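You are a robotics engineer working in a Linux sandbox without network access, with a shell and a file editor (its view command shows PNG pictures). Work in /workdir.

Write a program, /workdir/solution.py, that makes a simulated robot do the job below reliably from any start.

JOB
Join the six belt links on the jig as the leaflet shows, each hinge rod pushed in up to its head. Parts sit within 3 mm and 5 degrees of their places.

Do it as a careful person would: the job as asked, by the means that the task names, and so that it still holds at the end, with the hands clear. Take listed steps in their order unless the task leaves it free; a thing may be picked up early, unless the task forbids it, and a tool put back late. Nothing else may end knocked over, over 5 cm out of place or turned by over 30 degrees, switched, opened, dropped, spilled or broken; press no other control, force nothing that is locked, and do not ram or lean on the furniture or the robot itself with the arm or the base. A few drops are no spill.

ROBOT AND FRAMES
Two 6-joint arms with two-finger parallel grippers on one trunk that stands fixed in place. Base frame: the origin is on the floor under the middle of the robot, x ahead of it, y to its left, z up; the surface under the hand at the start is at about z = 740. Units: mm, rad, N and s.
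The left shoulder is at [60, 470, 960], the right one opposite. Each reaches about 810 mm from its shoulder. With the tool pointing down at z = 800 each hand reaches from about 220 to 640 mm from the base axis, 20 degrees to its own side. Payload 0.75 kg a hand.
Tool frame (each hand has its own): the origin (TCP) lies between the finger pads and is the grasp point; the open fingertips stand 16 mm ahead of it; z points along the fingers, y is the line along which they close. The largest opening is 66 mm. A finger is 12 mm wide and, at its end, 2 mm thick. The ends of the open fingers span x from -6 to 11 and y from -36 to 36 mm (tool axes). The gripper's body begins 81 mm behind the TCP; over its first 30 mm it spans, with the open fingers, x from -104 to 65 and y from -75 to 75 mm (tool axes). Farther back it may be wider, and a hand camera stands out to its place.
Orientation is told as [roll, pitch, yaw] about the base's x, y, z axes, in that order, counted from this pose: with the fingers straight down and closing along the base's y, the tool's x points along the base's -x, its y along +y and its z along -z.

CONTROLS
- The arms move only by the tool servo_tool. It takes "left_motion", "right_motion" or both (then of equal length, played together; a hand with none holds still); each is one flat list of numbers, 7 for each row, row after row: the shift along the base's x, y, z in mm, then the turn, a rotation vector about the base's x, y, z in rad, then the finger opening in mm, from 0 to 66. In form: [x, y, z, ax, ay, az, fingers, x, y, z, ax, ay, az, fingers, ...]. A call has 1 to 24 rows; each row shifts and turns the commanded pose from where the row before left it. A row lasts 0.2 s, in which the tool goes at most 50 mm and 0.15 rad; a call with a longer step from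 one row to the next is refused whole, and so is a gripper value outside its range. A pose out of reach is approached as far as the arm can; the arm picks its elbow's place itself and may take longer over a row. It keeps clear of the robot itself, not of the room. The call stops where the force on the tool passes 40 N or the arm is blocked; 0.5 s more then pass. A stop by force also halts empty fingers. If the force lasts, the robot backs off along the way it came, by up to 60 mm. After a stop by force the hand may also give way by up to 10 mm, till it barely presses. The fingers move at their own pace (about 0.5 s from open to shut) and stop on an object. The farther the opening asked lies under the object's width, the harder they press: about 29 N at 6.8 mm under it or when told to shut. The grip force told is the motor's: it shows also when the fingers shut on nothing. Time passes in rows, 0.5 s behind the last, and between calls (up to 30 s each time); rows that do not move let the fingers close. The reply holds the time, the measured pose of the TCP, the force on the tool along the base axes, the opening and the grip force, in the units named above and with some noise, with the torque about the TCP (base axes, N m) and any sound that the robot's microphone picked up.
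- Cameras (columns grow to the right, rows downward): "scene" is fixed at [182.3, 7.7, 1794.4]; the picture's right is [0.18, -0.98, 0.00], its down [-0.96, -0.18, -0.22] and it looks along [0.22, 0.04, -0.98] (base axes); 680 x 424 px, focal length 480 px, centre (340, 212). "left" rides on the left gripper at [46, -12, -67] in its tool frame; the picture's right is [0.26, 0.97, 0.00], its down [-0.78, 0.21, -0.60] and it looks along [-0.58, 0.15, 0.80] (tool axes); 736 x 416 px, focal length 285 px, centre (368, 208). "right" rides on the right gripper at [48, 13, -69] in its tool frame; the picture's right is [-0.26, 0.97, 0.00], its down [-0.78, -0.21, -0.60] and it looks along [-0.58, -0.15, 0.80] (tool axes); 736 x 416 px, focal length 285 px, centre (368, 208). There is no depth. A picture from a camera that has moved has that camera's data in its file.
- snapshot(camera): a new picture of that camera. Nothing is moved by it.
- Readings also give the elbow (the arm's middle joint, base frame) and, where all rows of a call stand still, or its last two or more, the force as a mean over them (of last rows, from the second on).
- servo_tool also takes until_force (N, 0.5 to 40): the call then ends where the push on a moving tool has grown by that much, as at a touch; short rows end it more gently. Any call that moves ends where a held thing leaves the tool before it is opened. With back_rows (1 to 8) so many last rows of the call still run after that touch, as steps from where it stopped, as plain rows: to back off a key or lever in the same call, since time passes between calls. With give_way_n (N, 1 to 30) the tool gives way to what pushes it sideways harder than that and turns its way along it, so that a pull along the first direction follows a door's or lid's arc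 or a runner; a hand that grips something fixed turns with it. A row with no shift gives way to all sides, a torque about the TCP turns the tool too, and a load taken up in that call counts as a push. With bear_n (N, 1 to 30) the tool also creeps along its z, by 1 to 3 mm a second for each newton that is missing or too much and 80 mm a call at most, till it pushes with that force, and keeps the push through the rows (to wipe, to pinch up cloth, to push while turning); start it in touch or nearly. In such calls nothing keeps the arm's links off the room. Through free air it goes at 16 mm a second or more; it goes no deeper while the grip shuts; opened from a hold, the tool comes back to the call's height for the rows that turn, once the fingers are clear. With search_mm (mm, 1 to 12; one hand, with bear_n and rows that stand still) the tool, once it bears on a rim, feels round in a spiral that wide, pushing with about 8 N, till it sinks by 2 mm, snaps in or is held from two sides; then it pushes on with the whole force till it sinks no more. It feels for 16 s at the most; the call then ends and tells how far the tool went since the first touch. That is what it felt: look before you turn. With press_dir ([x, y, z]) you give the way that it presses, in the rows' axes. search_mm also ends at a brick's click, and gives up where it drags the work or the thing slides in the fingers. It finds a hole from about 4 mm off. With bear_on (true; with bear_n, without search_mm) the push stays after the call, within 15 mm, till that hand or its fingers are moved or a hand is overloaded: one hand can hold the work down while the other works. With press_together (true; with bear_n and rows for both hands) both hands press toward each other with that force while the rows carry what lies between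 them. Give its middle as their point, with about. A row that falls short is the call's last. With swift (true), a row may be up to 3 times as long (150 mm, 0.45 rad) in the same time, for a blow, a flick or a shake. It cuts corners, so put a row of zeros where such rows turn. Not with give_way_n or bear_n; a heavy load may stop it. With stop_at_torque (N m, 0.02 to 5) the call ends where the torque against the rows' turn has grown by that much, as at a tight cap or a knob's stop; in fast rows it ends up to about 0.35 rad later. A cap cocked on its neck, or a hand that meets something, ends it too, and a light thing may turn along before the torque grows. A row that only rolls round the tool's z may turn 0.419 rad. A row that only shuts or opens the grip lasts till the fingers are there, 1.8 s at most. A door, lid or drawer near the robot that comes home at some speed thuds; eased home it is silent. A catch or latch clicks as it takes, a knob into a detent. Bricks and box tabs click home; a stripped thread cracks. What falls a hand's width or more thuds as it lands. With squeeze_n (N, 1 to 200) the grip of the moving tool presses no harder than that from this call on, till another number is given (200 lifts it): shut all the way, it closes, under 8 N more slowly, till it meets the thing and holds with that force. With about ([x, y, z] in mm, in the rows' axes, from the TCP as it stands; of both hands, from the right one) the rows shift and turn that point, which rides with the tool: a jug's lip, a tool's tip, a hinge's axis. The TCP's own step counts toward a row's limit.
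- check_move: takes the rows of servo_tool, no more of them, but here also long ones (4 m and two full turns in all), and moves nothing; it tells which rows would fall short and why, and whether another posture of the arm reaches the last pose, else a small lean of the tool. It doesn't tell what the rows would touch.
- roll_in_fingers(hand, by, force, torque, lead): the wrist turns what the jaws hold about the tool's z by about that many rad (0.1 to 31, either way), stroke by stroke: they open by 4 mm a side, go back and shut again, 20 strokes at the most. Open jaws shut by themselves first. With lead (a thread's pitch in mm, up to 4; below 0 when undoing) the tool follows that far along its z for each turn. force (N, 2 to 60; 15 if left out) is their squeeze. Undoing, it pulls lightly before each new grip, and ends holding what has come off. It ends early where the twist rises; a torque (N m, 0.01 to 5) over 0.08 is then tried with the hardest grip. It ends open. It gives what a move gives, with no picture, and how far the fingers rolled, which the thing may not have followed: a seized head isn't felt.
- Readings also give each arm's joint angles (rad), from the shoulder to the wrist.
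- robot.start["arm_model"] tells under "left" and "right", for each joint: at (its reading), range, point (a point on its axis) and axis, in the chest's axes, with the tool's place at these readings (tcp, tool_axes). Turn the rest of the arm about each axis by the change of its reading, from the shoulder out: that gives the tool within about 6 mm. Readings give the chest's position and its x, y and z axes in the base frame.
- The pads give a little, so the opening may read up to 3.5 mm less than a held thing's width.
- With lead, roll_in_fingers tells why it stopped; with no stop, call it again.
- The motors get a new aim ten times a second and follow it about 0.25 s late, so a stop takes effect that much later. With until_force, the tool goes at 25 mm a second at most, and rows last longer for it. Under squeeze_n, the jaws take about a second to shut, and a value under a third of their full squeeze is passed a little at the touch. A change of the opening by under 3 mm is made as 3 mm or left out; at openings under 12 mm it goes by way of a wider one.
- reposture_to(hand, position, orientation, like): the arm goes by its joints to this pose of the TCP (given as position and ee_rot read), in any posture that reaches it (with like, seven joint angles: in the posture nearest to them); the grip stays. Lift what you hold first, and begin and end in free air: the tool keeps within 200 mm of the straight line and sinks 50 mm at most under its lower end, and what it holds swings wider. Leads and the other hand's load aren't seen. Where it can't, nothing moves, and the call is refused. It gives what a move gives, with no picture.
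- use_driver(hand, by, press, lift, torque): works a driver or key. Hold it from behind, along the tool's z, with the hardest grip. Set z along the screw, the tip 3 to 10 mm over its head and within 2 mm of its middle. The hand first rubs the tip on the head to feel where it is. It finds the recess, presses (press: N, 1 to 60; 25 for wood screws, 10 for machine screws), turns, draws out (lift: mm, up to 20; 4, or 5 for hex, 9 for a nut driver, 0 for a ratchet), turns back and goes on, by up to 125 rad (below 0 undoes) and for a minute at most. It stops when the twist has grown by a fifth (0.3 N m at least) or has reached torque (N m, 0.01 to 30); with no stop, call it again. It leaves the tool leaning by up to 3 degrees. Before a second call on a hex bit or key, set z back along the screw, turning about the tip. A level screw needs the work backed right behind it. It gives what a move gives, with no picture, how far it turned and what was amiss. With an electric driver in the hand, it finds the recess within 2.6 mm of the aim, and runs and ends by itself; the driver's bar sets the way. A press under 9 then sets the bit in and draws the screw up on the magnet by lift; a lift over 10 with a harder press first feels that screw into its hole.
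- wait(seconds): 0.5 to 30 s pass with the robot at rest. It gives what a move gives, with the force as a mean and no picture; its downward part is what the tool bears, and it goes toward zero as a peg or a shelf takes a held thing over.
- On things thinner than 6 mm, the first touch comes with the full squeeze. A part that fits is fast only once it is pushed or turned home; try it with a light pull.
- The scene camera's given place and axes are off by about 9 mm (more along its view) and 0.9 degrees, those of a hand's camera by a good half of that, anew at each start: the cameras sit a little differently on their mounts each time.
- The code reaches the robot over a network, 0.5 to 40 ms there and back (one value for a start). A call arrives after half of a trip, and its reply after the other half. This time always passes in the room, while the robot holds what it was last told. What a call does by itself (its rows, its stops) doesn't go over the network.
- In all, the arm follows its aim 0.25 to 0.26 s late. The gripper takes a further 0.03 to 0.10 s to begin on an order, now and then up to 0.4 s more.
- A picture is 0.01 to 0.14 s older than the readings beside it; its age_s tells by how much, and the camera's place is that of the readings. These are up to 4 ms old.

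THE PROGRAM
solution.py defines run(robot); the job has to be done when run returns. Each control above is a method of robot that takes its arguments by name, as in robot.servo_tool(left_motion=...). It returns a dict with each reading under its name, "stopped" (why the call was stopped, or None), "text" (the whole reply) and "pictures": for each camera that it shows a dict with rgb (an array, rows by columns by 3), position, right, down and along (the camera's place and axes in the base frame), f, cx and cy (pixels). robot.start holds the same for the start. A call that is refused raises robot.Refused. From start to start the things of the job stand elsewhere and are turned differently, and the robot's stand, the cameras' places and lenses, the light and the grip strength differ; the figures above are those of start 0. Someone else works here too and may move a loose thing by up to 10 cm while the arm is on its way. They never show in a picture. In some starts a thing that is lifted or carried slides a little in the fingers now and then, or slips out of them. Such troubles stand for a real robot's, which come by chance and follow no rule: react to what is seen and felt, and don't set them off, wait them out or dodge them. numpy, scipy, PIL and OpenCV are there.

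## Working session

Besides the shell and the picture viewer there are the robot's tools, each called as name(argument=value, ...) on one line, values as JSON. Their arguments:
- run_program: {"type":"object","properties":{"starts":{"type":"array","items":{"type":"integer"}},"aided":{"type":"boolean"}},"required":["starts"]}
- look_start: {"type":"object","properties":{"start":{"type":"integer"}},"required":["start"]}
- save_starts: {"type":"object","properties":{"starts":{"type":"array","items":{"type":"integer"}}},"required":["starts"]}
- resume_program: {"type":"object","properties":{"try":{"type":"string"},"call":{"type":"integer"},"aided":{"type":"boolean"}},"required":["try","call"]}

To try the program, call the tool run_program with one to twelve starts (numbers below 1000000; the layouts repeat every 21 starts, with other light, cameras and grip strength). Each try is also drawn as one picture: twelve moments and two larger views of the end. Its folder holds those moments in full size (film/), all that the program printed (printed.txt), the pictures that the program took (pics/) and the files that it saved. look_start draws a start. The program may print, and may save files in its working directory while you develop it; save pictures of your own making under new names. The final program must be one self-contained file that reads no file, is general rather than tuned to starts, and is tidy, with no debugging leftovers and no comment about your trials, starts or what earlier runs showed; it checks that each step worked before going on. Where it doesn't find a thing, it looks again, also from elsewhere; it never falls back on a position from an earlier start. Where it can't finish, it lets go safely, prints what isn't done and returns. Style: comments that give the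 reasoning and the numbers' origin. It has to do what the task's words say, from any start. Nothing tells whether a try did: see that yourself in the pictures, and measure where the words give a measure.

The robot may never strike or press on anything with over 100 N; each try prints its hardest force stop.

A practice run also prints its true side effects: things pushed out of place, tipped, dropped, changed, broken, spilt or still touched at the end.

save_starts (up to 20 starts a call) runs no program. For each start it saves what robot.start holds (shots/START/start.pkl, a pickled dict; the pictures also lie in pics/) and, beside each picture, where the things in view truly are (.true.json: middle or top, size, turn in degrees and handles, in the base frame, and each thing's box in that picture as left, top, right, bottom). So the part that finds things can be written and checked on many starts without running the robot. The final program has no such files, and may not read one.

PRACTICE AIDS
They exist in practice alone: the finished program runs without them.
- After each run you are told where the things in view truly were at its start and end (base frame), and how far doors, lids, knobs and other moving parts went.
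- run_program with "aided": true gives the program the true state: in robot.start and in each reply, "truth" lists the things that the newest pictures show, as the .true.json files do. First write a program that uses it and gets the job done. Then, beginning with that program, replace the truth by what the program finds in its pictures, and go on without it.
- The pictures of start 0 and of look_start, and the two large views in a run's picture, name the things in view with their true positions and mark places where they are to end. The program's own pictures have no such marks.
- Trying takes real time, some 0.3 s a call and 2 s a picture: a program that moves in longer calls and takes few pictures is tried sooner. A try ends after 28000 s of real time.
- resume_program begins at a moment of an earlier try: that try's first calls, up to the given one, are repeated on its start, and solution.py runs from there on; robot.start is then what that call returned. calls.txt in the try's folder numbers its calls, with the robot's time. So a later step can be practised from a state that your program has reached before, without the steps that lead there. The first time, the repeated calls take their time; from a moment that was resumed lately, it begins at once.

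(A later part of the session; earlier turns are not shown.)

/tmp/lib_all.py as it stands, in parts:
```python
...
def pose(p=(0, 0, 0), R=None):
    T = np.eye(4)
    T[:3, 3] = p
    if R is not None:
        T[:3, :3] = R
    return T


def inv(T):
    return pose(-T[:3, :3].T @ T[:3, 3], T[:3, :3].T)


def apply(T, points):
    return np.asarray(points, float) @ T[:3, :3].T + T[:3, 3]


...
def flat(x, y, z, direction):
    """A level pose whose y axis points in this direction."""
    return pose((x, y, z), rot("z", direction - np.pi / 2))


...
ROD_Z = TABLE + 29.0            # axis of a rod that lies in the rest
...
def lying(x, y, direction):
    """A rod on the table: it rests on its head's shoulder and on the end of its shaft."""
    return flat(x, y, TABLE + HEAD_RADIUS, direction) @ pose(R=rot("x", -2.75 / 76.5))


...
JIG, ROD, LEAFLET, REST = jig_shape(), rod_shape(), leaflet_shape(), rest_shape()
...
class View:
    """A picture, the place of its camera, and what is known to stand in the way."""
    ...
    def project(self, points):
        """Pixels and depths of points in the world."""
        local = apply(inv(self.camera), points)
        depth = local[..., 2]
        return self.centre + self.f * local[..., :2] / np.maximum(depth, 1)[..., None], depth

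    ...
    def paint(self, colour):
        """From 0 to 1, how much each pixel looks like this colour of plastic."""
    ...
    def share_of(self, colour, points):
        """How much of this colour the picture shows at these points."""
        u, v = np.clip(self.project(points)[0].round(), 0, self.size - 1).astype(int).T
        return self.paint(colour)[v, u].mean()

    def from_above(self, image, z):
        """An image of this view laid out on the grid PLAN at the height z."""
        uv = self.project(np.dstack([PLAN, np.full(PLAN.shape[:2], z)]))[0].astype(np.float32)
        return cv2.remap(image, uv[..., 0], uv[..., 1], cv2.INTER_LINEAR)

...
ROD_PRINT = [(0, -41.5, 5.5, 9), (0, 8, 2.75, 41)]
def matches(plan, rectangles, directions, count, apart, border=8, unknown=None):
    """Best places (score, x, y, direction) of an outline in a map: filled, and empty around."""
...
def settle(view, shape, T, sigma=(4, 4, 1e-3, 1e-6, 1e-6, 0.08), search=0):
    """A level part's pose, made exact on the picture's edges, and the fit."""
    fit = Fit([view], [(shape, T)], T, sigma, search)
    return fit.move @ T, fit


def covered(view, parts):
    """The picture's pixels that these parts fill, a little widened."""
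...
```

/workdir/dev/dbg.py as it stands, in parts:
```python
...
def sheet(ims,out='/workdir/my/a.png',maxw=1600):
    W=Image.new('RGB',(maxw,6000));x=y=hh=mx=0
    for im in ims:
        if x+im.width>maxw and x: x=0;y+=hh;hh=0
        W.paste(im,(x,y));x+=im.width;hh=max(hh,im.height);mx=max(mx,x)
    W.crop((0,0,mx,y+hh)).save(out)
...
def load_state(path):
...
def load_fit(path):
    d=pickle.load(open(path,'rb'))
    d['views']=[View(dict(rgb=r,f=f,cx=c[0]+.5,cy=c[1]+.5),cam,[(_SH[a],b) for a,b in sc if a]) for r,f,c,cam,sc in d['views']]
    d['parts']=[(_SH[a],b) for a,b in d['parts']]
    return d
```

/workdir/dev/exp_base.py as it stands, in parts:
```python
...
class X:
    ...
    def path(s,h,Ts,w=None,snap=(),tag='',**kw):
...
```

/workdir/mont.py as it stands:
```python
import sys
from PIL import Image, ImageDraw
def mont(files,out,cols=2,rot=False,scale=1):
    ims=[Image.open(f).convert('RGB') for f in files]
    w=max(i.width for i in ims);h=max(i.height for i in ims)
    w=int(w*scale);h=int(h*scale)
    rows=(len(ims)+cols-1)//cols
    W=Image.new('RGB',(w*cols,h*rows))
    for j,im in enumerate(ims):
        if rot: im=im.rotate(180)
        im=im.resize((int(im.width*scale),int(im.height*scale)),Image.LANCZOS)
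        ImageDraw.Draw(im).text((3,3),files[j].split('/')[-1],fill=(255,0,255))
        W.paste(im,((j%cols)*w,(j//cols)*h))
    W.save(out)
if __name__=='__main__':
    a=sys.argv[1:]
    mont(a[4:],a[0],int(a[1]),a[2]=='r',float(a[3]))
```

```bash
cd /workdir; grep -E "MISHAP|SURVEY|TAKE|strays|grip" runs/019_start38/log.txt | awk '/SURVEY belt 6/{f=1} f' | cut -c1-190 | head -90
```

```text
[281|594] SURVEY belt 6 hinged [] links [] rods 5 spotted 0
[281|594] TAKE orange right cost 1.3 at [ 440.  -339.4  769. ] lean 10 tip [ 0.  -7.9 -5. ] w 22.0 slide [0. 0. 0.] way [-0. -0. -1.]
[295|627]     grip right 0 -> 9.4 miss before [ 1.1 -0.7  0.7] F [1.6 1.8 3.7]
[304|643]     grip right 22.0 -> 21.4 miss before [-1.9  0.3  0.4] F [-1.4 -2.3  5.2]
[309|660] SURVEY belt 6 hinged [] links [] rods 4 spotted 0
[314|677]     fit86 strays orange [352.9 -37.  755.1] tilt 48 hd 78 [355.7 -53.  747. ] tilt 1 hd -68 [367.2 -10.8 797.8] tilt 7 hd -65
[317|693] TAKE orange ASKEW left cost 3.8 at [367.2 -10.8 797.8] lean 27 tip [ 0.  32.  -1.3] w 22.0 slide [20.  -0.1  0. ] way [-0. -0. -1.]
[330|725]     grip left 0 -> 0.0 miss before [ 0.2 -1.7 -0.6] F [ 0.1 -0.8  1.5]
[331|727]     grip left 22.0 -> 22.1 miss before [-0.2 -1.7  0.7] F [-2.6  4.6  1.5]
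[332|728] MISHAP the fingers have missed the part ['run', 'work', 'move_a_rod', 'take', 'take']
[339|746] SURVEY belt 6 hinged [] links [] rods 4 spotted 0
[344|764]     fit91 strays orange [354.  -54.3 746.3] tilt 2 hd -71 [ 433.4 -258.9  771.4] tilt 0 hd 3 [ 430.7 -180.1  767.9] tilt 0 hd 3 [ 431.9 -219.7  769.9] tilt 0 hd 3 [ 452.6 -300.4  7
[352|800]     fit93 strays orange [354.2 -52.1 748.6] tilt 3 hd -70 [ 425.5 -202.6  780.8] tilt 13 hd -16 [ 423.6 -232.5  785.4] tilt 11 hd -16 [ 451.5 -324.6  754.7] tilt 0 hd 4 [ 445.  -28
[355|808]     fit95 strays orange [354.5 -52.9 747.4] tilt 3 hd -70 [ 434.9 -226.5  763.5] tilt 2 hd 6 [ 428.9 -245.4  778.6] tilt 13 hd -17 [ 432.8 -186.2  762.6] tilt 4 hd -2 [ 449.9 -322.
[358|829] TAKE orange ASKEW right cost 3.6 at [ 428.9 -245.4  778.6] lean 8 tip [ 0.  -7.7 -5. ] w 22.0 slide [46.  -0.3  0. ] way [-0. -0. -1.]
[371|858]     grip right 0 -> 0.0 miss before [-0.1  0.4  0.6] F [0.9 0.7 2.3]
[372|860]     grip right 22.0 -> 22.1 miss before [-0.   0.5  1.3] F [0.8 0.7 2. ]
[373|862] MISHAP the fingers have missed the part ['run', 'work', 'move_a_rod', 'take', 'take']
[380|878] SURVEY belt 6 hinged [] links [] rods 4 spotted 0
[384|892]     fit101 strays orange [ 436.8 -296.7  769.8] tilt 1 hd 4 [ 433.9 -257.4  771.5] tilt 3 hd 0 [ 432.1 -215.7  768. ] tilt 2 hd 5 [ 429.7 -175.6  768.3] tilt 2 hd 5
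[387|902]     fit104 strays orange [355.  -54.2 747.5] tilt 1 hd -70 [ 430.3 -177.6  768.5] tilt 0 hd 3 [ 432.8 -217.6  767.8] tilt 0 hd 3 [ 434.5 -257.   769.2] tilt 5 hd -1 [ 443.1 -306.8 
[390|910]     fit107 strays orange [355.3 -56.3 749.4] tilt 0 hd -70 [ 430.1 -177.9  769.2] tilt 1 hd 4 [ 434.5 -257.2  769. ] tilt 5 hd -0 [ 428.2 -218.5  772.1] tilt 77 hd -122 [ 432.5 -21
[393|920]     fit109 strays orange [354.2 -54.1 745.9] tilt 0 hd -71 [ 431.3 -256.5  774.2] tilt 4 hd -1 [ 428.9 -179.5  771.3] tilt 1 hd 3 [ 432.  -219.6  770. ] tilt 0 hd 3 [ 509.8 -309.9 
[396|930]     fit112 strays orange [354.2 -58.4 752.1] tilt 1 hd -70 [ 431.3 -217.9  769.6] tilt 1 hd 3 [ 429.2 -177.5  768.9] tilt 0 hd 3 [ 433.6 -257.4  768.9] tilt 5 hd -0 [ 436.1 -297.9 
[399|948] TAKE orange ASKEW left cost 1.2 at [354.2 -58.4 752.1] lean 21 tip [ 0.  -7.7 -5. ] w 22.0 slide [-32.    0.2   0. ] way [-0. -0. -1.]
[412|983]     grip left 0 -> 9.4 miss before [ 1.1 -0.4 -0.8] F [0.5 0.4 6. ]
[449|1037]     grip left 22.0 -> 21.4 miss before [ 3.4 -0.1  1.3] F [-4.1  3.4  0.8]
[460|1070] SURVEY belt 6 hinged [0] links [] rods 8 spotted 8
[460|1070] TAKE orange ASKEW left cost 1.5 at [ 363.4 -100.8  790.7] lean 31 tip [ 0.  -7.9 -5. ] w 22.0 slide [-20.    0.1   0. ] way [-0. -0. -1.]
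[465|1093] MISHAP the part isn't where it was ['work', 'move_a_rod', 'take', 'take', 'look_closely']
[472|1112] SURVEY belt 6 hinged [0] links [] rods 4 spotted 0
[477|1128]     fit140 strays orange [ 434.4 -256.7  770.1] tilt 4 hd -0 [ 437.3 -296.4  768.3] tilt 0 hd 3 [ 430.3 -175.5  767.4] tilt 1 hd 4 [ 437.4 -204.3  747.4] tilt 11 hd -3
[480|1137]     fit143 strays orange [ 432.7 -216.9  769.2] tilt 0 hd 3 [ 437.6 -296.8  768.4] tilt 0 hd 3 [ 434.8 -256.5  769.5] tilt 5 hd -0
[483|1146]     fit145 strays orange [ 434.4 -256.6  769.4] tilt 4 hd -1 [ 436.1 -295.9  771.9] tilt 2 hd 2 [ 432.8 -217.4  767.2] tilt 0 hd 3 [ 430.6 -177.3  767.4] tilt 0 hd 3 [ 397.5 -254.
[486|1154]     fit148 strays orange [ 430.8 -177.2  767.5] tilt 0 hd 3 [ 433.1 -217.   766.7] tilt 0 hd 3 [ 434.7 -256.7  767.8] tilt 4 hd -1 [ 437.  -297.1  768.3] tilt 1 hd 3 [ 432.  -256.
[489|1162]     fit150 strays orange [ 435.6 -298.2  770. ] tilt 0 hd 3 [ 429.8 -178.3  768.4] tilt 0 hd 3 [ 432.1 -218.4  768. ] tilt 0 hd 3 [ 434.5 -258.6  765.1] tilt 8 hd -3
[492|1172]     fit153 strays orange [ 434.7 -256.3  768.1] tilt 5 hd -1 [ 437.2 -296.6  766.8] tilt 1 hd 3 [ 438.4 -250.7  752.1] tilt 63 hd -146 [ 433.4 -215.1  765.2] tilt 1 hd 2
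[495|1181]     fit156 strays orange [ 430.  -177.8  768.7] tilt 0 hd 3 [ 432.6 -217.5  767.4] tilt 1 hd 3 [ 434.4 -257.4  767.7] tilt 5 hd -1 [ 437.8 -298.7  764.3] tilt 4 hd 2 [ 434.8 -296.
[498|1191]     fit158 strays orange [ 434.5 -259.3  768.1] tilt 5 hd -1 [ 434.8 -298.1  772.1] tilt 1 hd 3 [ 432.5 -219.9  767.5] tilt 7 hd 2 [ 429.9 -179.4  767.9] tilt 7 hd 3 [ 429.1 -258.
[506|1227]     fit160 strays orange [ 400.  -153.5  797.9] tilt 42 hd 122 [ 426.4 -175.4  773.1] tilt 11 hd -9 [ 426.5 -240.1  781.9] tilt 0 hd -8 [ 438.  -268.5  761.9] tilt 5 hd -15 [ 510.
[509|1249] TAKE orange ASKEW right cost 3.1 at [ 434.8 -296.4  780.7] lean 39 tip [ 0.  15.  -1.3] w 22.0 slide [0. 0. 0.] way [-0. -0. -1.]
[513|1262] MISHAP the right arm can't reach ['take', '_app', 'approach', 'go', 'move']
[519|1276] SURVEY belt 6 hinged [0] links [] rods 4 spotted 0
[523|1291]     fit164 strays orange [ 432.  -215.1  768. ] tilt 2 hd 5 [ 433.8 -256.4  770.7] tilt 3 hd -0 [ 436.4 -295.9  769.2] tilt 0 hd 3 [ 429.6 -175.6  769. ] tilt 1 hd 4
[526|1299]     fit166 strays orange [ 438.1 -297.1  766.5] tilt 0 hd 3 [ 433.3 -217.   766.8] tilt 0 hd 3 [ 435.4 -256.7  766.9] tilt 5 hd -0 [ 431.1 -175.8  765. ] tilt 2 hd 5
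[529|1308]     fit169 strays orange [ 433.2 -217.7  767.1] tilt 0 hd 3 [ 430.6 -178.7  769.3] tilt 1 hd 4 [ 438.  -298.1  765.6] tilt 1 hd 3 [ 435.1 -257.5  767.6] tilt 5 hd -1
[532|1318]     fit171 strays orange [ 434.  -256.1  768.2] tilt 4 hd -1 [ 434.7 -294.5  774.5] tilt 3 hd 2 [ 432.6 -216.7  765.8] tilt 0 hd 3 [ 430.3 -176.7  767.2] tilt 1 hd 3
[535|1327]     fit173 strays orange [ 436.2 -299.4  769.9] tilt 0 hd 3 [ 434.2 -259.2  768.6] tilt 5 hd -1 [ 433.3 -259.7  768.6] tilt 61 hd 146 [ 434.2 -220.4  763.9] tilt 2 hd 4 [ 431.  -1
[543|1363]     fit175 strays orange [ 413.1 -162.2  790.8] tilt 41 hd 123 [ 431.9 -183.5  764.7] tilt 7 hd -4 [ 425.8 -208.   778.9] tilt 13 hd -14 [ 445.8 -321.9  755.9] tilt 3 hd 7 [ 457.7
[551|1398]     fit178 strays orange [ 432.6 -216.9  766.1] tilt 1 hd 3 [ 437.8 -298.3  763.6] tilt 8 hd 3 [ 435.  -257.1  765.6] tilt 6 hd -1 [ 434.3 -173.9  761.6] tilt 1 hd 3 [ 439.  -218.
[554|1407]     fit181 strays orange [ 434.3 -256.5  767.2] tilt 5 hd -1 [ 445.8 -293.2  745.5] tilt 8 hd 2 [ 423.7 -262.1  783.1] tilt 65 hd -139 [ 435.1 -211.4  757.4] tilt 4 hd 2
[557|1425] TAKE orange ASKEW right cost 3.1 at [ 413.1 -162.2  790.8] lean 21 tip [ 0.  32.  -1.3] w 22.0 slide [0. 0. 0.] way [-0. -0. -1.]
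[562|1441] MISHAP the part isn't where it was ['work', 'move_a_rod', 'take', 'take', 'look_closely']
[568|1456] SURVEY belt 6 hinged [0] links [] rods 4 spotted 0
[573|1473]     fit185 strays orange [ 429.6 -177.2  769.9] tilt 1 hd 3 [ 432.  -216.9  769.1] tilt 0 hd 3 [ 433.8 -256.4  770.5] tilt 4 hd -1 [ 436.4 -296.8  769.8] tilt 0 hd 3
[576|1482]     fit188 strays orange [ 434.1 -257.1  768.4] tilt 5 hd -1 [ 432.9 -216.5  766.4] tilt 0 hd 3 [ 437.8 -297.2  765.4] tilt 1 hd 3 [ 453.1 -250.9  747.5] tilt 50 hd -162
[579|1491]     fit191 strays orange [ 433.6 -257.   771.2] tilt 3 hd 0 [ 436.5 -296.5  768.9] tilt 0 hd 3 [ 431.4 -218.1  771.9] tilt 2 hd 2 [ 429.3 -177.   769.8] tilt 0 hd 3
[582|1500]     fit194 strays orange [ 432.2 -217.   768.7] tilt 0 hd 3 [ 434.  -256.9  769.5] tilt 4 hd -0 [ 436.8 -297.   768. ] tilt 0 hd 3
[585|1509]     fit197 strays orange [ 430.1 -177.3  767.4] tilt 0 hd 3 [ 434.9 -257.2  766.5] tilt 6 hd -1 [ 432.2 -217.6  767.9] tilt 0 hd 3 [ 436.  -297.9  768.4] tilt 13 hd 1 [ 413.8 -223
[588|1518]     fit200 strays orange [ 441.7 -296.5  771.7] tilt 7 hd 0 [ 429.8 -177.9  769.9] tilt 0 hd 3 [ 435.  -257.6  766.9] tilt 6 hd -1 [ 432.  -217.8  770.3] tilt 1 hd 3 [ 395.9 -254.
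[591|1527]     fit202 strays orange [ 434.9 -298.9  772.5] tilt 1 hd 3 [ 433.2 -259.2  770.8] tilt 5 hd -1 [ 429.4 -179.9  769.5] tilt 1 hd 3 [ 434.2 -221.1  762.1] tilt 2 hd 3 [ 406.3 -215.
[599|1564]     fit204 strays orange [ 421.1 -171.2  782.2] tilt 42 hd 123 [ 431.2 -183.6  764.2] tilt 11 hd -8 [ 434.7 -225.5  763.4] tilt 3 hd -1 [ 440.6 -313.8  760.2] tilt 2 hd -1
[602|1586] TAKE orange ASKEW right cost 1.8 at [ 406.3 -215.1  826.4] lean 20 tip [ 0.  -6.8 -5. ] w 22.0 slide [-46.    0.3   0. ] way [-0. -0. -1.]
[614|1613]     grip right 0 -> 0.0 miss before [-0.3  0.4 -0.4] F [-5.  -2.2  1.1]
[615|1614]     grip right 22.0 -> 22.1 miss before [1.3 1.2 2. ] F [2.6 0.7 0.8]
[616|1616] MISHAP the fingers have missed the part ['run', 'work', 'move_a_rod', 'take', 'take']
[623|1632] SURVEY belt 6 hinged [0] links [] rods 4 spotted 0
[627|1646]     fit210 strays orange [ 433.9 -256.5  769.6] tilt 4 hd -0 [ 436.6 -296.3  768.4] tilt 0 hd 3 [ 432.  -216.1  768.5] tilt 1 hd 4 [ 429.8 -175.3  767.8] tilt 2 hd 5
[630|1656]     fit213 strays orange [ 429.7 -177.1  769.1] tilt 0 hd 3 [ 433.8 -256.8  769.6] tilt 4 hd -1 [ 432.1 -217.   768.4] tilt 0 hd 3 [ 436.4 -297.2  769. ] tilt 0 hd 3
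[633|1665]     fit216 strays orange [ 429.8 -177.6  768.8] tilt 0 hd 3 [ 433.9 -257.   770.2] tilt 4 hd -1 [ 432.3 -217.6  767.8] tilt 0 hd 3 [ 435.3 -296.   774.4] tilt 3 hd 2
[636|1674]     fit218 strays orange [ 435.2 -298.3  771.2] tilt 0 hd 3 [ 430.1 -178.9  767.6] tilt 1 hd 3 [ 433.6 -258.5  769.2] tilt 5 hd -1 [ 433.  -219.6  764.4] tilt 9 hd 2
[639|1684]     fit220 strays orange [ 449.  -255.6  784.4] tilt 23 hd -6 [ 436.3 -298.6  768.5] tilt 2 hd 2 [ 443.6 -179.5  777. ] tilt 22 hd 8 [ 436.8 -217.6  754.7] tilt 1 hd 3
[642|1692]     fit223 strays orange [ 430.9 -219.   768.9] tilt 0 hd 3 [ 434.9 -298.7  767.7] tilt 0 hd 3 [ 432.4 -258.7  770. ] tilt 4 hd -1
[645|1701]     fit226 strays orange [ 430.9 -219.4  768.1] tilt 0 hd 3 [ 433.4 -258.8  766.8] tilt 5 hd -1 [ 436.  -299.5  765.4] tilt 1 hd 3 [ 430.8 -178.2  765.8] tilt 1 hd 3
[648|1710]     fit228 strays orange [ 429.  -179.2  767.3] tilt 1 hd 3 [ 431.7 -219.2  765.2] tilt 2 hd 3 [ 432.8 -259.6  767.4] tilt 6 hd -1 [ 434.9 -300.4  767.5] tilt 2 hd 3 [ 432.6 -301.
[651|1728] TAKE orange ASKEW right cost 4.2 at [ 432.6 -301.1  766.8] lean 42 tip [ 0.  32.  -1.3] w 22.0 slide [-22.8 -22.5   0. ] way [-0. -0. -1.]
[658|1746] MISHAP the right arm can't reach ['take', '_app', 'approach', 'go', 'move']
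[662|1750] SURVEY belt 6 hinged [0] links [] rods 4 spotted 0
[667|1776]     fit233 strays orange 
[670|1783]     fit236 strays orange 
[677|1810]     fit238 strays orange 
[680|1819]     fit240 strays orange [ 417.  -222.7  786.3] tilt 2 hd -7 [ 402.8 -126.6  800. ] tilt 12 hd -19 [ 446.1 -248.6  753.9] tilt 3 hd 11 [ 502.8 -304.2  749.7] tilt 9 hd 162 [ 450.3
[683|1839] TAKE orange ASKEW right cost 0.3 at [ 417.  -222.7  786.3] lean 43 tip [ 0.  -6.8 -5. ] w 22.0 slide [0. 0. 0.] way [-0. -0. -1.]
[683|1839] MISHAP the right hand finds no free way ['work', 'move_a_rod', 'take', 'take', 'travel']
[689|1855] SURVEY belt 6 hinged [0] links [] rods 0 spotted 0
[693|1870]     fit243 strays orange [ 431.7 -217.9  771.6] tilt 1 hd 2 [ 436.4 -296.5  770.4] tilt 1 hd 4 [ 434.  -255.4  768.1] tilt 1 hd 1 [ 429.5 -177.9  771.2] tilt 0 hd 4 [ 397.2 -255.7
[696|1878]     fit246 strays orange [ 433.5 -256.9  771.1] tilt 4 hd -0 [ 436.4 -296.4  768.7] tilt 0 hd 3 [ 431.6 -217.   770. ] tilt 1 hd 4 [ 429.5 -175.5  767.9] tilt 2 hd 5
[699|1887]     fit248 strays orange [ 431.9 -218.3  769. ] tilt 1 hd 4 [ 429.6 -178.   767.9] tilt 0 hd 3 [ 434.4 -257.5  767.7] tilt 5 hd -1 [ 436.5 -297.8  768.9] tilt 1 hd 3
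[702|1897]     fit250 strays orange [ 432.9 -257.5  770.8] tilt 4 hd -1 [ 431.6 -218.9  768.5] tilt 0 hd 3 [ 430.  -178.6  766.6] tilt 1 hd 3 [ 443.8 -298.9  768.2] tilt 7 hd -1 [ 392.2 -249
[705|1906]     fit253 strays orange [ 429.5 -178.3  769.2] tilt 0 hd 3 [ 435.9 -298.2  768.1] tilt 0 hd 3 [ 431.8 -217.8  768. ] tilt 0 hd 3 [ 433.6 -257.5  767.2] tilt 6 hd -1
```

```bash
cd /workdir; for s in 52 23; do echo == $s; grep -E "MISHAP|SURVEY|TAKE|strays" runs/019_start$s/log.txt | cut -c1-190 | head -22; done
```

```text
== 52
[13|35] SURVEY belt 0 hinged [] links [('b', 646, 546), ('b', 447, 270), ('b', 520, 78), ('y', 387, 508)] rods 5 spotted 0
[27|74] SURVEY belt 0 hinged [] links [('b', 646, 546), ('b', 448, 270), ('b', 520, 79), ('y', 387, 508)] rods 5 spotted 0
[43|117] SURVEY belt 0 hinged [] links [('b', 646, 546), ('b', 448, 270), ('b', 520, 78), ('y', 387, 508)] rods 5 spotted 0
[48|135]     fit10 strays white 
[56|162]     fit12 strays white 
[59|177] TAKE blue left cost 0.8 at [447.5 269.9 740. ] lean 20 tip [ 0.   8.  19.7] w 22.0 slide [0. 0. 0.] way [-0. -0. -1.]
[109|269] SURVEY belt 1 hinged [] links [('b', 646, 546), ('b', 520, 78), ('y', 387, 508)] rods 5 spotted 0
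[109|269] MISHAP no white link is to be had ['<module>', 'run', 'run', 'work', 'move_a_link']
[112|276] SURVEY belt 1 hinged [] links [('b', 646, 546), ('b', 520, 78), ('y', 387, 508)] rods 5 spotted 0
[117|294]     fit30 strays white 
[125|321]     fit32 strays white 
[128|336] MISHAP no white link is to be had ['<module>', 'run', 'run', 'work', 'move_a_link']
[131|338] SURVEY belt 1 hinged [] links [('b', 646, 546), ('b', 520, 78), ('y', 387, 508)] rods 5 spotted 0
[136|356]     fit34 strays white 
[144|382]     fit36 strays white 
[147|397] MISHAP no white link is to be had ['<module>', 'run', 'run', 'work', 'move_a_link']
[150|399] SURVEY belt 1 hinged [] links [('b', 646, 546), ('b', 520, 78), ('y', 387, 508)] rods 5 spotted 0
[155|417]     fit38 strays white 
[163|444]     fit40 strays white 
[166|459] MISHAP no white link is to be had ['<module>', 'run', 'run', 'work', 'move_a_link']
[169|461] SURVEY belt 1 hinged [] links [('b', 646, 546), ('b', 520, 79), ('y', 387, 508)] rods 5 spotted 0
[174|480]     fit42 strays white 
== 23
[12|32] SURVEY belt 0 hinged [] links [('b', 377, -77), ('b', 541, 359), ('b', 535, 1), ('y', 378, 190), ('w', 416, 315), ('w', 561, 246)] rods 5 spotted 0
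[27|75] SURVEY belt 0 hinged [] links [('b', 377, -77), ('b', 541, 359), ('b', 535, 1), ('y', 378, 190), ('w', 416, 315), ('w', 561, 246)] rods 5 spotted 0
[42|118] SURVEY belt 0 hinged [] links [('b', 377, -77), ('b', 541, 359), ('b', 535, 1), ('y', 378, 190), ('w', 416, 315), ('w', 561, 246)] rods 5 spotted 0
[42|118] TAKE blue left cost 0.4 at [541.3 358.6 740. ] lean 10 tip [ 0.   8.  18.9] w 22.0 slide [0. 0. 0.] way [-0. -0. -1.]
[81|197] SURVEY belt 1 hinged [] links [('b', 377, -77), ('b', 535, 1), ('y', 378, 190), ('w', 416, 315), ('w', 561, 246)] rods 5 spotted 0
[81|197] TAKE white left cost 0.1 at [560.7 245.8 740. ] lean 28 tip [ 0.   8.  35.3] w 22.0 slide [0. 0. 0.] way [-0. -0. -1.]
[121|282] SURVEY belt 2 hinged [] links [('b', 377, -77), ('b', 535, 1), ('y', 378, 190), ('w', 416, 315)] rods 5 spotted 0
[121|282] TAKE blue right cost 2.2 at [376.6 -77.1 740. ] lean 20 tip [ 0.   0.  19.7] w 12.4 slide [-32.    0.2   0. ] way [-0. -0. -1.]
[168|384] SURVEY belt 3 hinged [] links [('b', 535, 1), ('y', 378, 190), ('w', 416, 315)] rods 5 spotted 0
[168|384] TAKE yellow left cost 0.5 at [378.2 189.7 740. ] lean 28 tip [ 0.   0.  20.3] w 22.0 slide [-10.    0.1   0. ] way [-0. -0. -1.]
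[214|481] SURVEY belt 4 hinged [] links [('b', 535, 0), ('w', 416, 315)] rods 5 spotted 0
[214|481] TAKE white left cost 0.5 at [416.1 314.7 740. ] lean 46 tip [ 0.   0.  36.6] w 22.0 slide [0. 0. 0.] way [-0. -0. -1.]
[256|568] SURVEY belt 5 hinged [] links [('b', 535, 0)] rods 5 spotted 0
[256|568] MISHAP no blue link is to be had ['<module>', 'run', 'run', 'work', 'move_a_link']
[259|575] SURVEY belt 5 hinged [] links [('b', 535, 0)] rods 5 spotted 0
[259|575] MISHAP no blue link is to be had ['<module>', 'run', 'run', 'work', 'move_a_link']
[262|581] SURVEY belt 5 hinged [] links [('b', 535, 0)] rods 5 spotted 0
[262|581] MISHAP no blue link is to be had ['<module>', 'run', 'run', 'work', 'move_a_link']
[265|587] SURVEY belt 5 hinged [] links [('b', 535, 0)] rods 5 spotted 0
[265|587] MISHAP no blue link is to be had ['<module>', 'run', 'run', 'work', 'move_a_link']
[268|593] SURVEY belt 5 hinged [] links [('b', 535, 0)] rods 5 spotted 0
[268|593] MISHAP no blue link is to be had ['<module>', 'run', 'run', 'work', 'move_a_link']
```

```bash
cd /workdir; cat > /tmp/a.py <<'E'
import sys,json; sys.path.insert(0,'dev')
from dbg import *
def pic(path):
    j=json.load(open(path[:-3]+'json')); j['rgb']=np.array(Image.open(path).convert('RGB')); return j
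p=sorted(glob.glob('runs/019_start52/pics/*scene.png'))[2]
print(pic(p).keys())
v=View(pic(p))
ims=[Image.fromarray(v.rgb.astype('u1')),Image.fromarray((v.paint('white')*255).astype('u1')).convert('RGB')]
d=load_fit('runs/019_start52/f010.pkl'); v=d['views'][0]
ims+=[Image.fromarray(v.rgb.astype('u1')),Image.fromarray((v.paint('white')*255).astype('u1')).convert('RGB')]
p=sorted(glob.glob('runs/019_start38/pics/*scene.png')); p=[x for x in p if int(x.split('/')[-1][:3])>0]
import re
room=load_state('runs/019_start38/state_309.pkl')
v=View(pic(p[10])); print(p[10])
ims+=[Image.fromarray(v.rgb.astype('u1')),Image.fromarray((v.paint('orange')*255).astype('u1')).convert('RGB')]
sheet(ims,maxw=1500)
E
python /tmp/a.py
```

```text
dict_keys(['position', 'right', 'down', 'along', 'f', 'cx', 'cy', 'age_s', 'rgb'])
runs/019_start38/pics/146_scene.png
```

View /workdir/my/a.png

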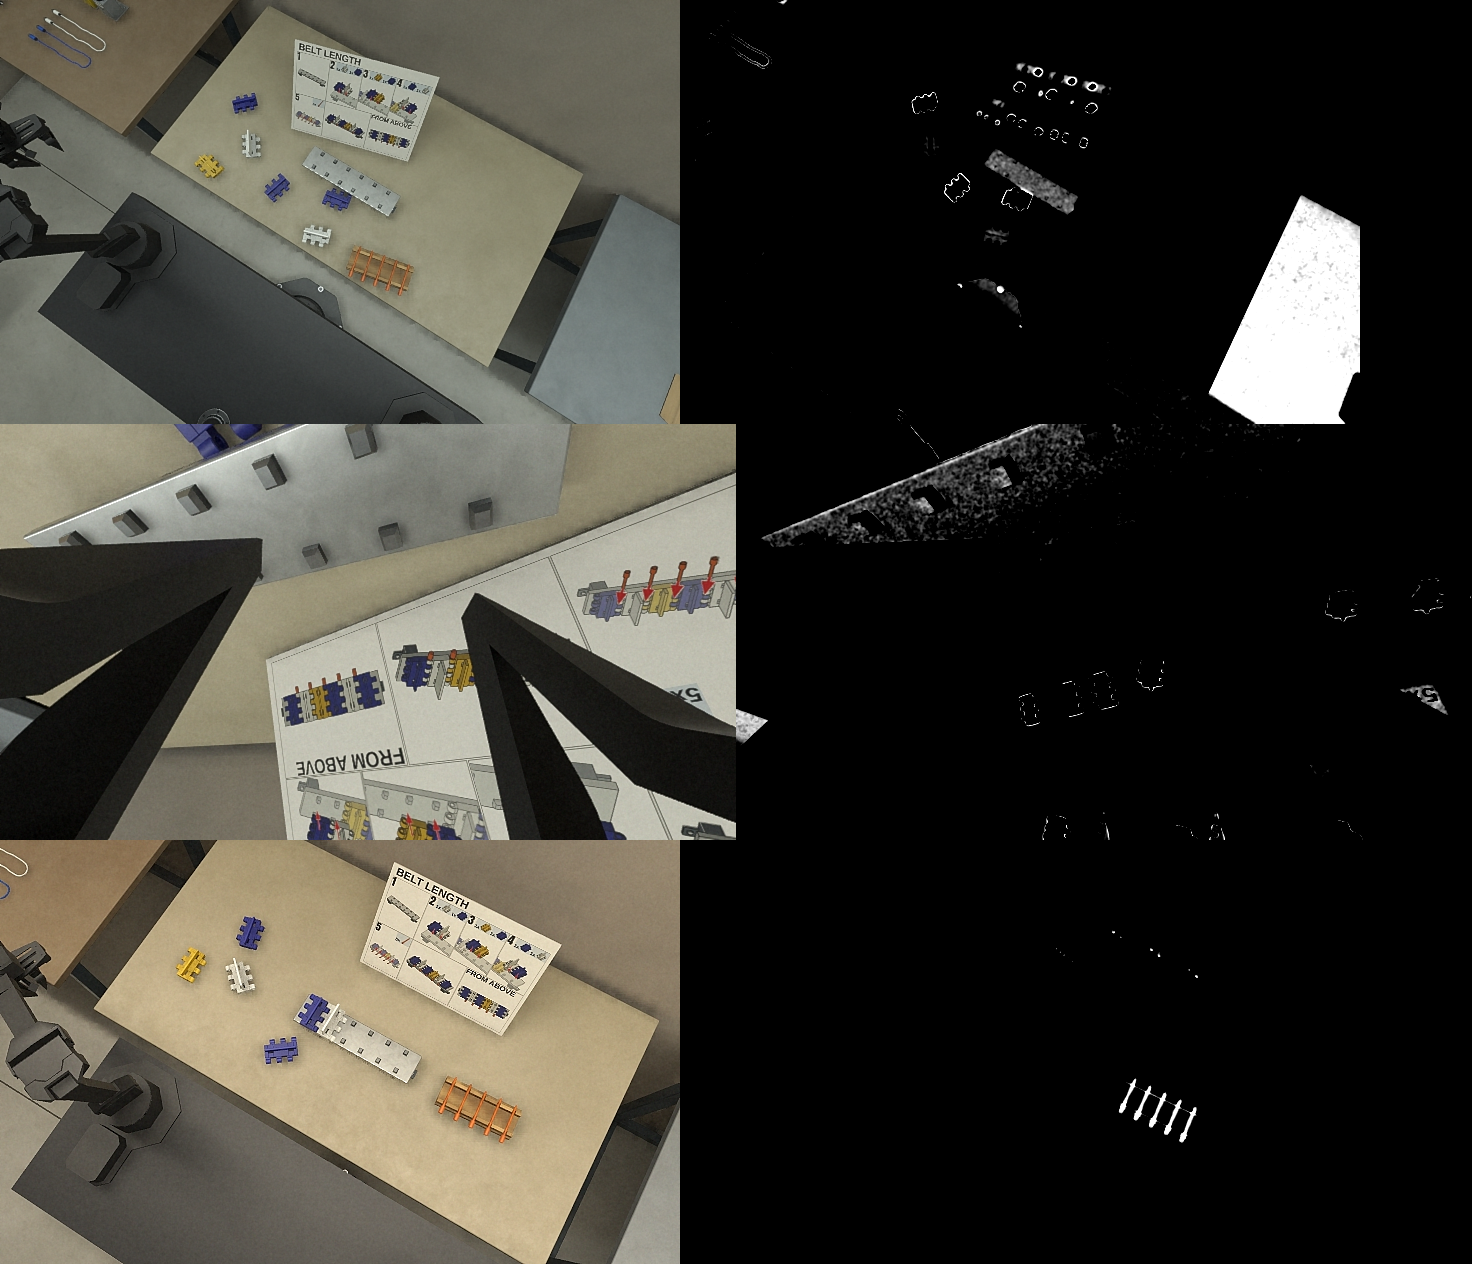

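```bash
cd /workdir; ls shots | wc -l; ls shots | tr '\n' ' '; cat >> dev/dbg.py <<'E'
import json
def pic(path):
    j=json.load(open(path[:-3]+'json')); j['rgb']=np.array(Image.open(path).convert('RGB')); return j
def scene_at(run,call):
    """the scene picture taken at (or last before) this call"""
    n=sum(1 for l in open(run+'/calls.txt') if int(l.split()[0])<=call and 'snapshot' in l)
    ps=sorted(glob.glob(run+'/pics/*.png')); last={}
    return ps
E
grep -c snapshot runs/019_start38/calls.txt; ls runs/019_start38/pics/*scene.png | sed 's/.*\///' | tr '\n' ' ' | cut -c1-400; cat > /tmp/a.py <<'E'
import sys,json; sys.path.insert(0,'dev')
from dbg import *
ps=sorted(glob.glob('runs/019_start38/pics/*scene.png'))
room=load_state('runs/019_start38/state_309.pkl')
for p in ps[18:24]:
    v=View(pic(p)); print(p, v.share_of('orange',apply(lying(354,-54,np.radians(-70)),[(0,y,0) for y in range(-15,80,5)])))
E
python /tmp/a.py
```

```text
20
0 1 10 11 12 13 14 15 16 17 18 19 2 3 4 5 6 7 8 9 237
000_scene.png 016_scene.png 036_scene.png 058_scene.png 1010_scene.png 102_scene.png 1081_scene.png 1123_scene.png 1160_scene.png 1206_scene.png 1258_scene.png 146_scene.png 192_scene.png 237_scene.png 278_scene.png 320_scene.png 350_scene.png 382_scene.png 425_scene.png 508_scene.png 520_scene.png 569_scene.png 620_scene.png 677_scene.png 717_scene.png 745_scene.png 789_scene.png 870_scene.png 89
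runs/019_start38/pics/425_scene.png 0.62010837
runs/019_start38/pics/508_scene.png 0.0
runs/019_start38/pics/520_scene.png 0.0
runs/019_start38/pics/569_scene.png 0.0
runs/019_start38/pics/620_scene.png 0.0
runs/019_start38/pics/677_scene.png 0.0
```

```bash
cd /workdir; cat > /tmp/a.py <<'E'
import sys,json; sys.path.insert(0,'dev')
from dbg import *
room=load_state('runs/019_start38/state_309.pkl')
v=View(pic('runs/019_start38/pics/350_scene.png'))
known = covered(v, [room.jig] + room.leaflet + room.belt)
v.screens=[room.jig]+room.belt
plan = v.from_above(v.paint("orange"), ROD_Z)
rough = matches(plan, ROD_PRINT, np.radians(np.arange(0, 360, 4)), 60, 12, unknown=v.from_above(known, ROD_Z))
for s,x,y,a in rough:
    if y>-140:
        T,f=settle(v,ROD,flat(x,y,ROD_Z,a)@inv(pose(ROD.middle)),(2,4,1e-3,1e-6,1e-6,.04)); print(round(s,2),x,y,round(np.degrees(a)),round(f.score,2),f.count)
c=v.project(np.array([400,-150,750.]))[0].astype(int)
def crop(a): return Image.fromarray(a.astype('u1')).convert('RGB').crop((c[0]-90,c[1]-60,c[0]+90,c[1]+60)).resize((720,480),Image.NEAREST)
sheet([crop(v.rgb),crop(v.paint('orange')*255)])
E
python /tmp/a.py; python mont.py my/b.png 2 n 0.5 runs/019_start38/f086a.jpg runs/019_start38/f093a.jpg runs/019_start38/f107a.jpg runs/019_start38/f160a.jpg
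```

```text
0.44 362.0 -86.0 292 0.81 128
0.35 358.0 -74.0 112 0.71 133
0.3 352.0 -60.0 112 0.5 133
0.27 366.0 -98.0 288 0.67 128
0.26 348.0 -48.0 112 0.46 133
```

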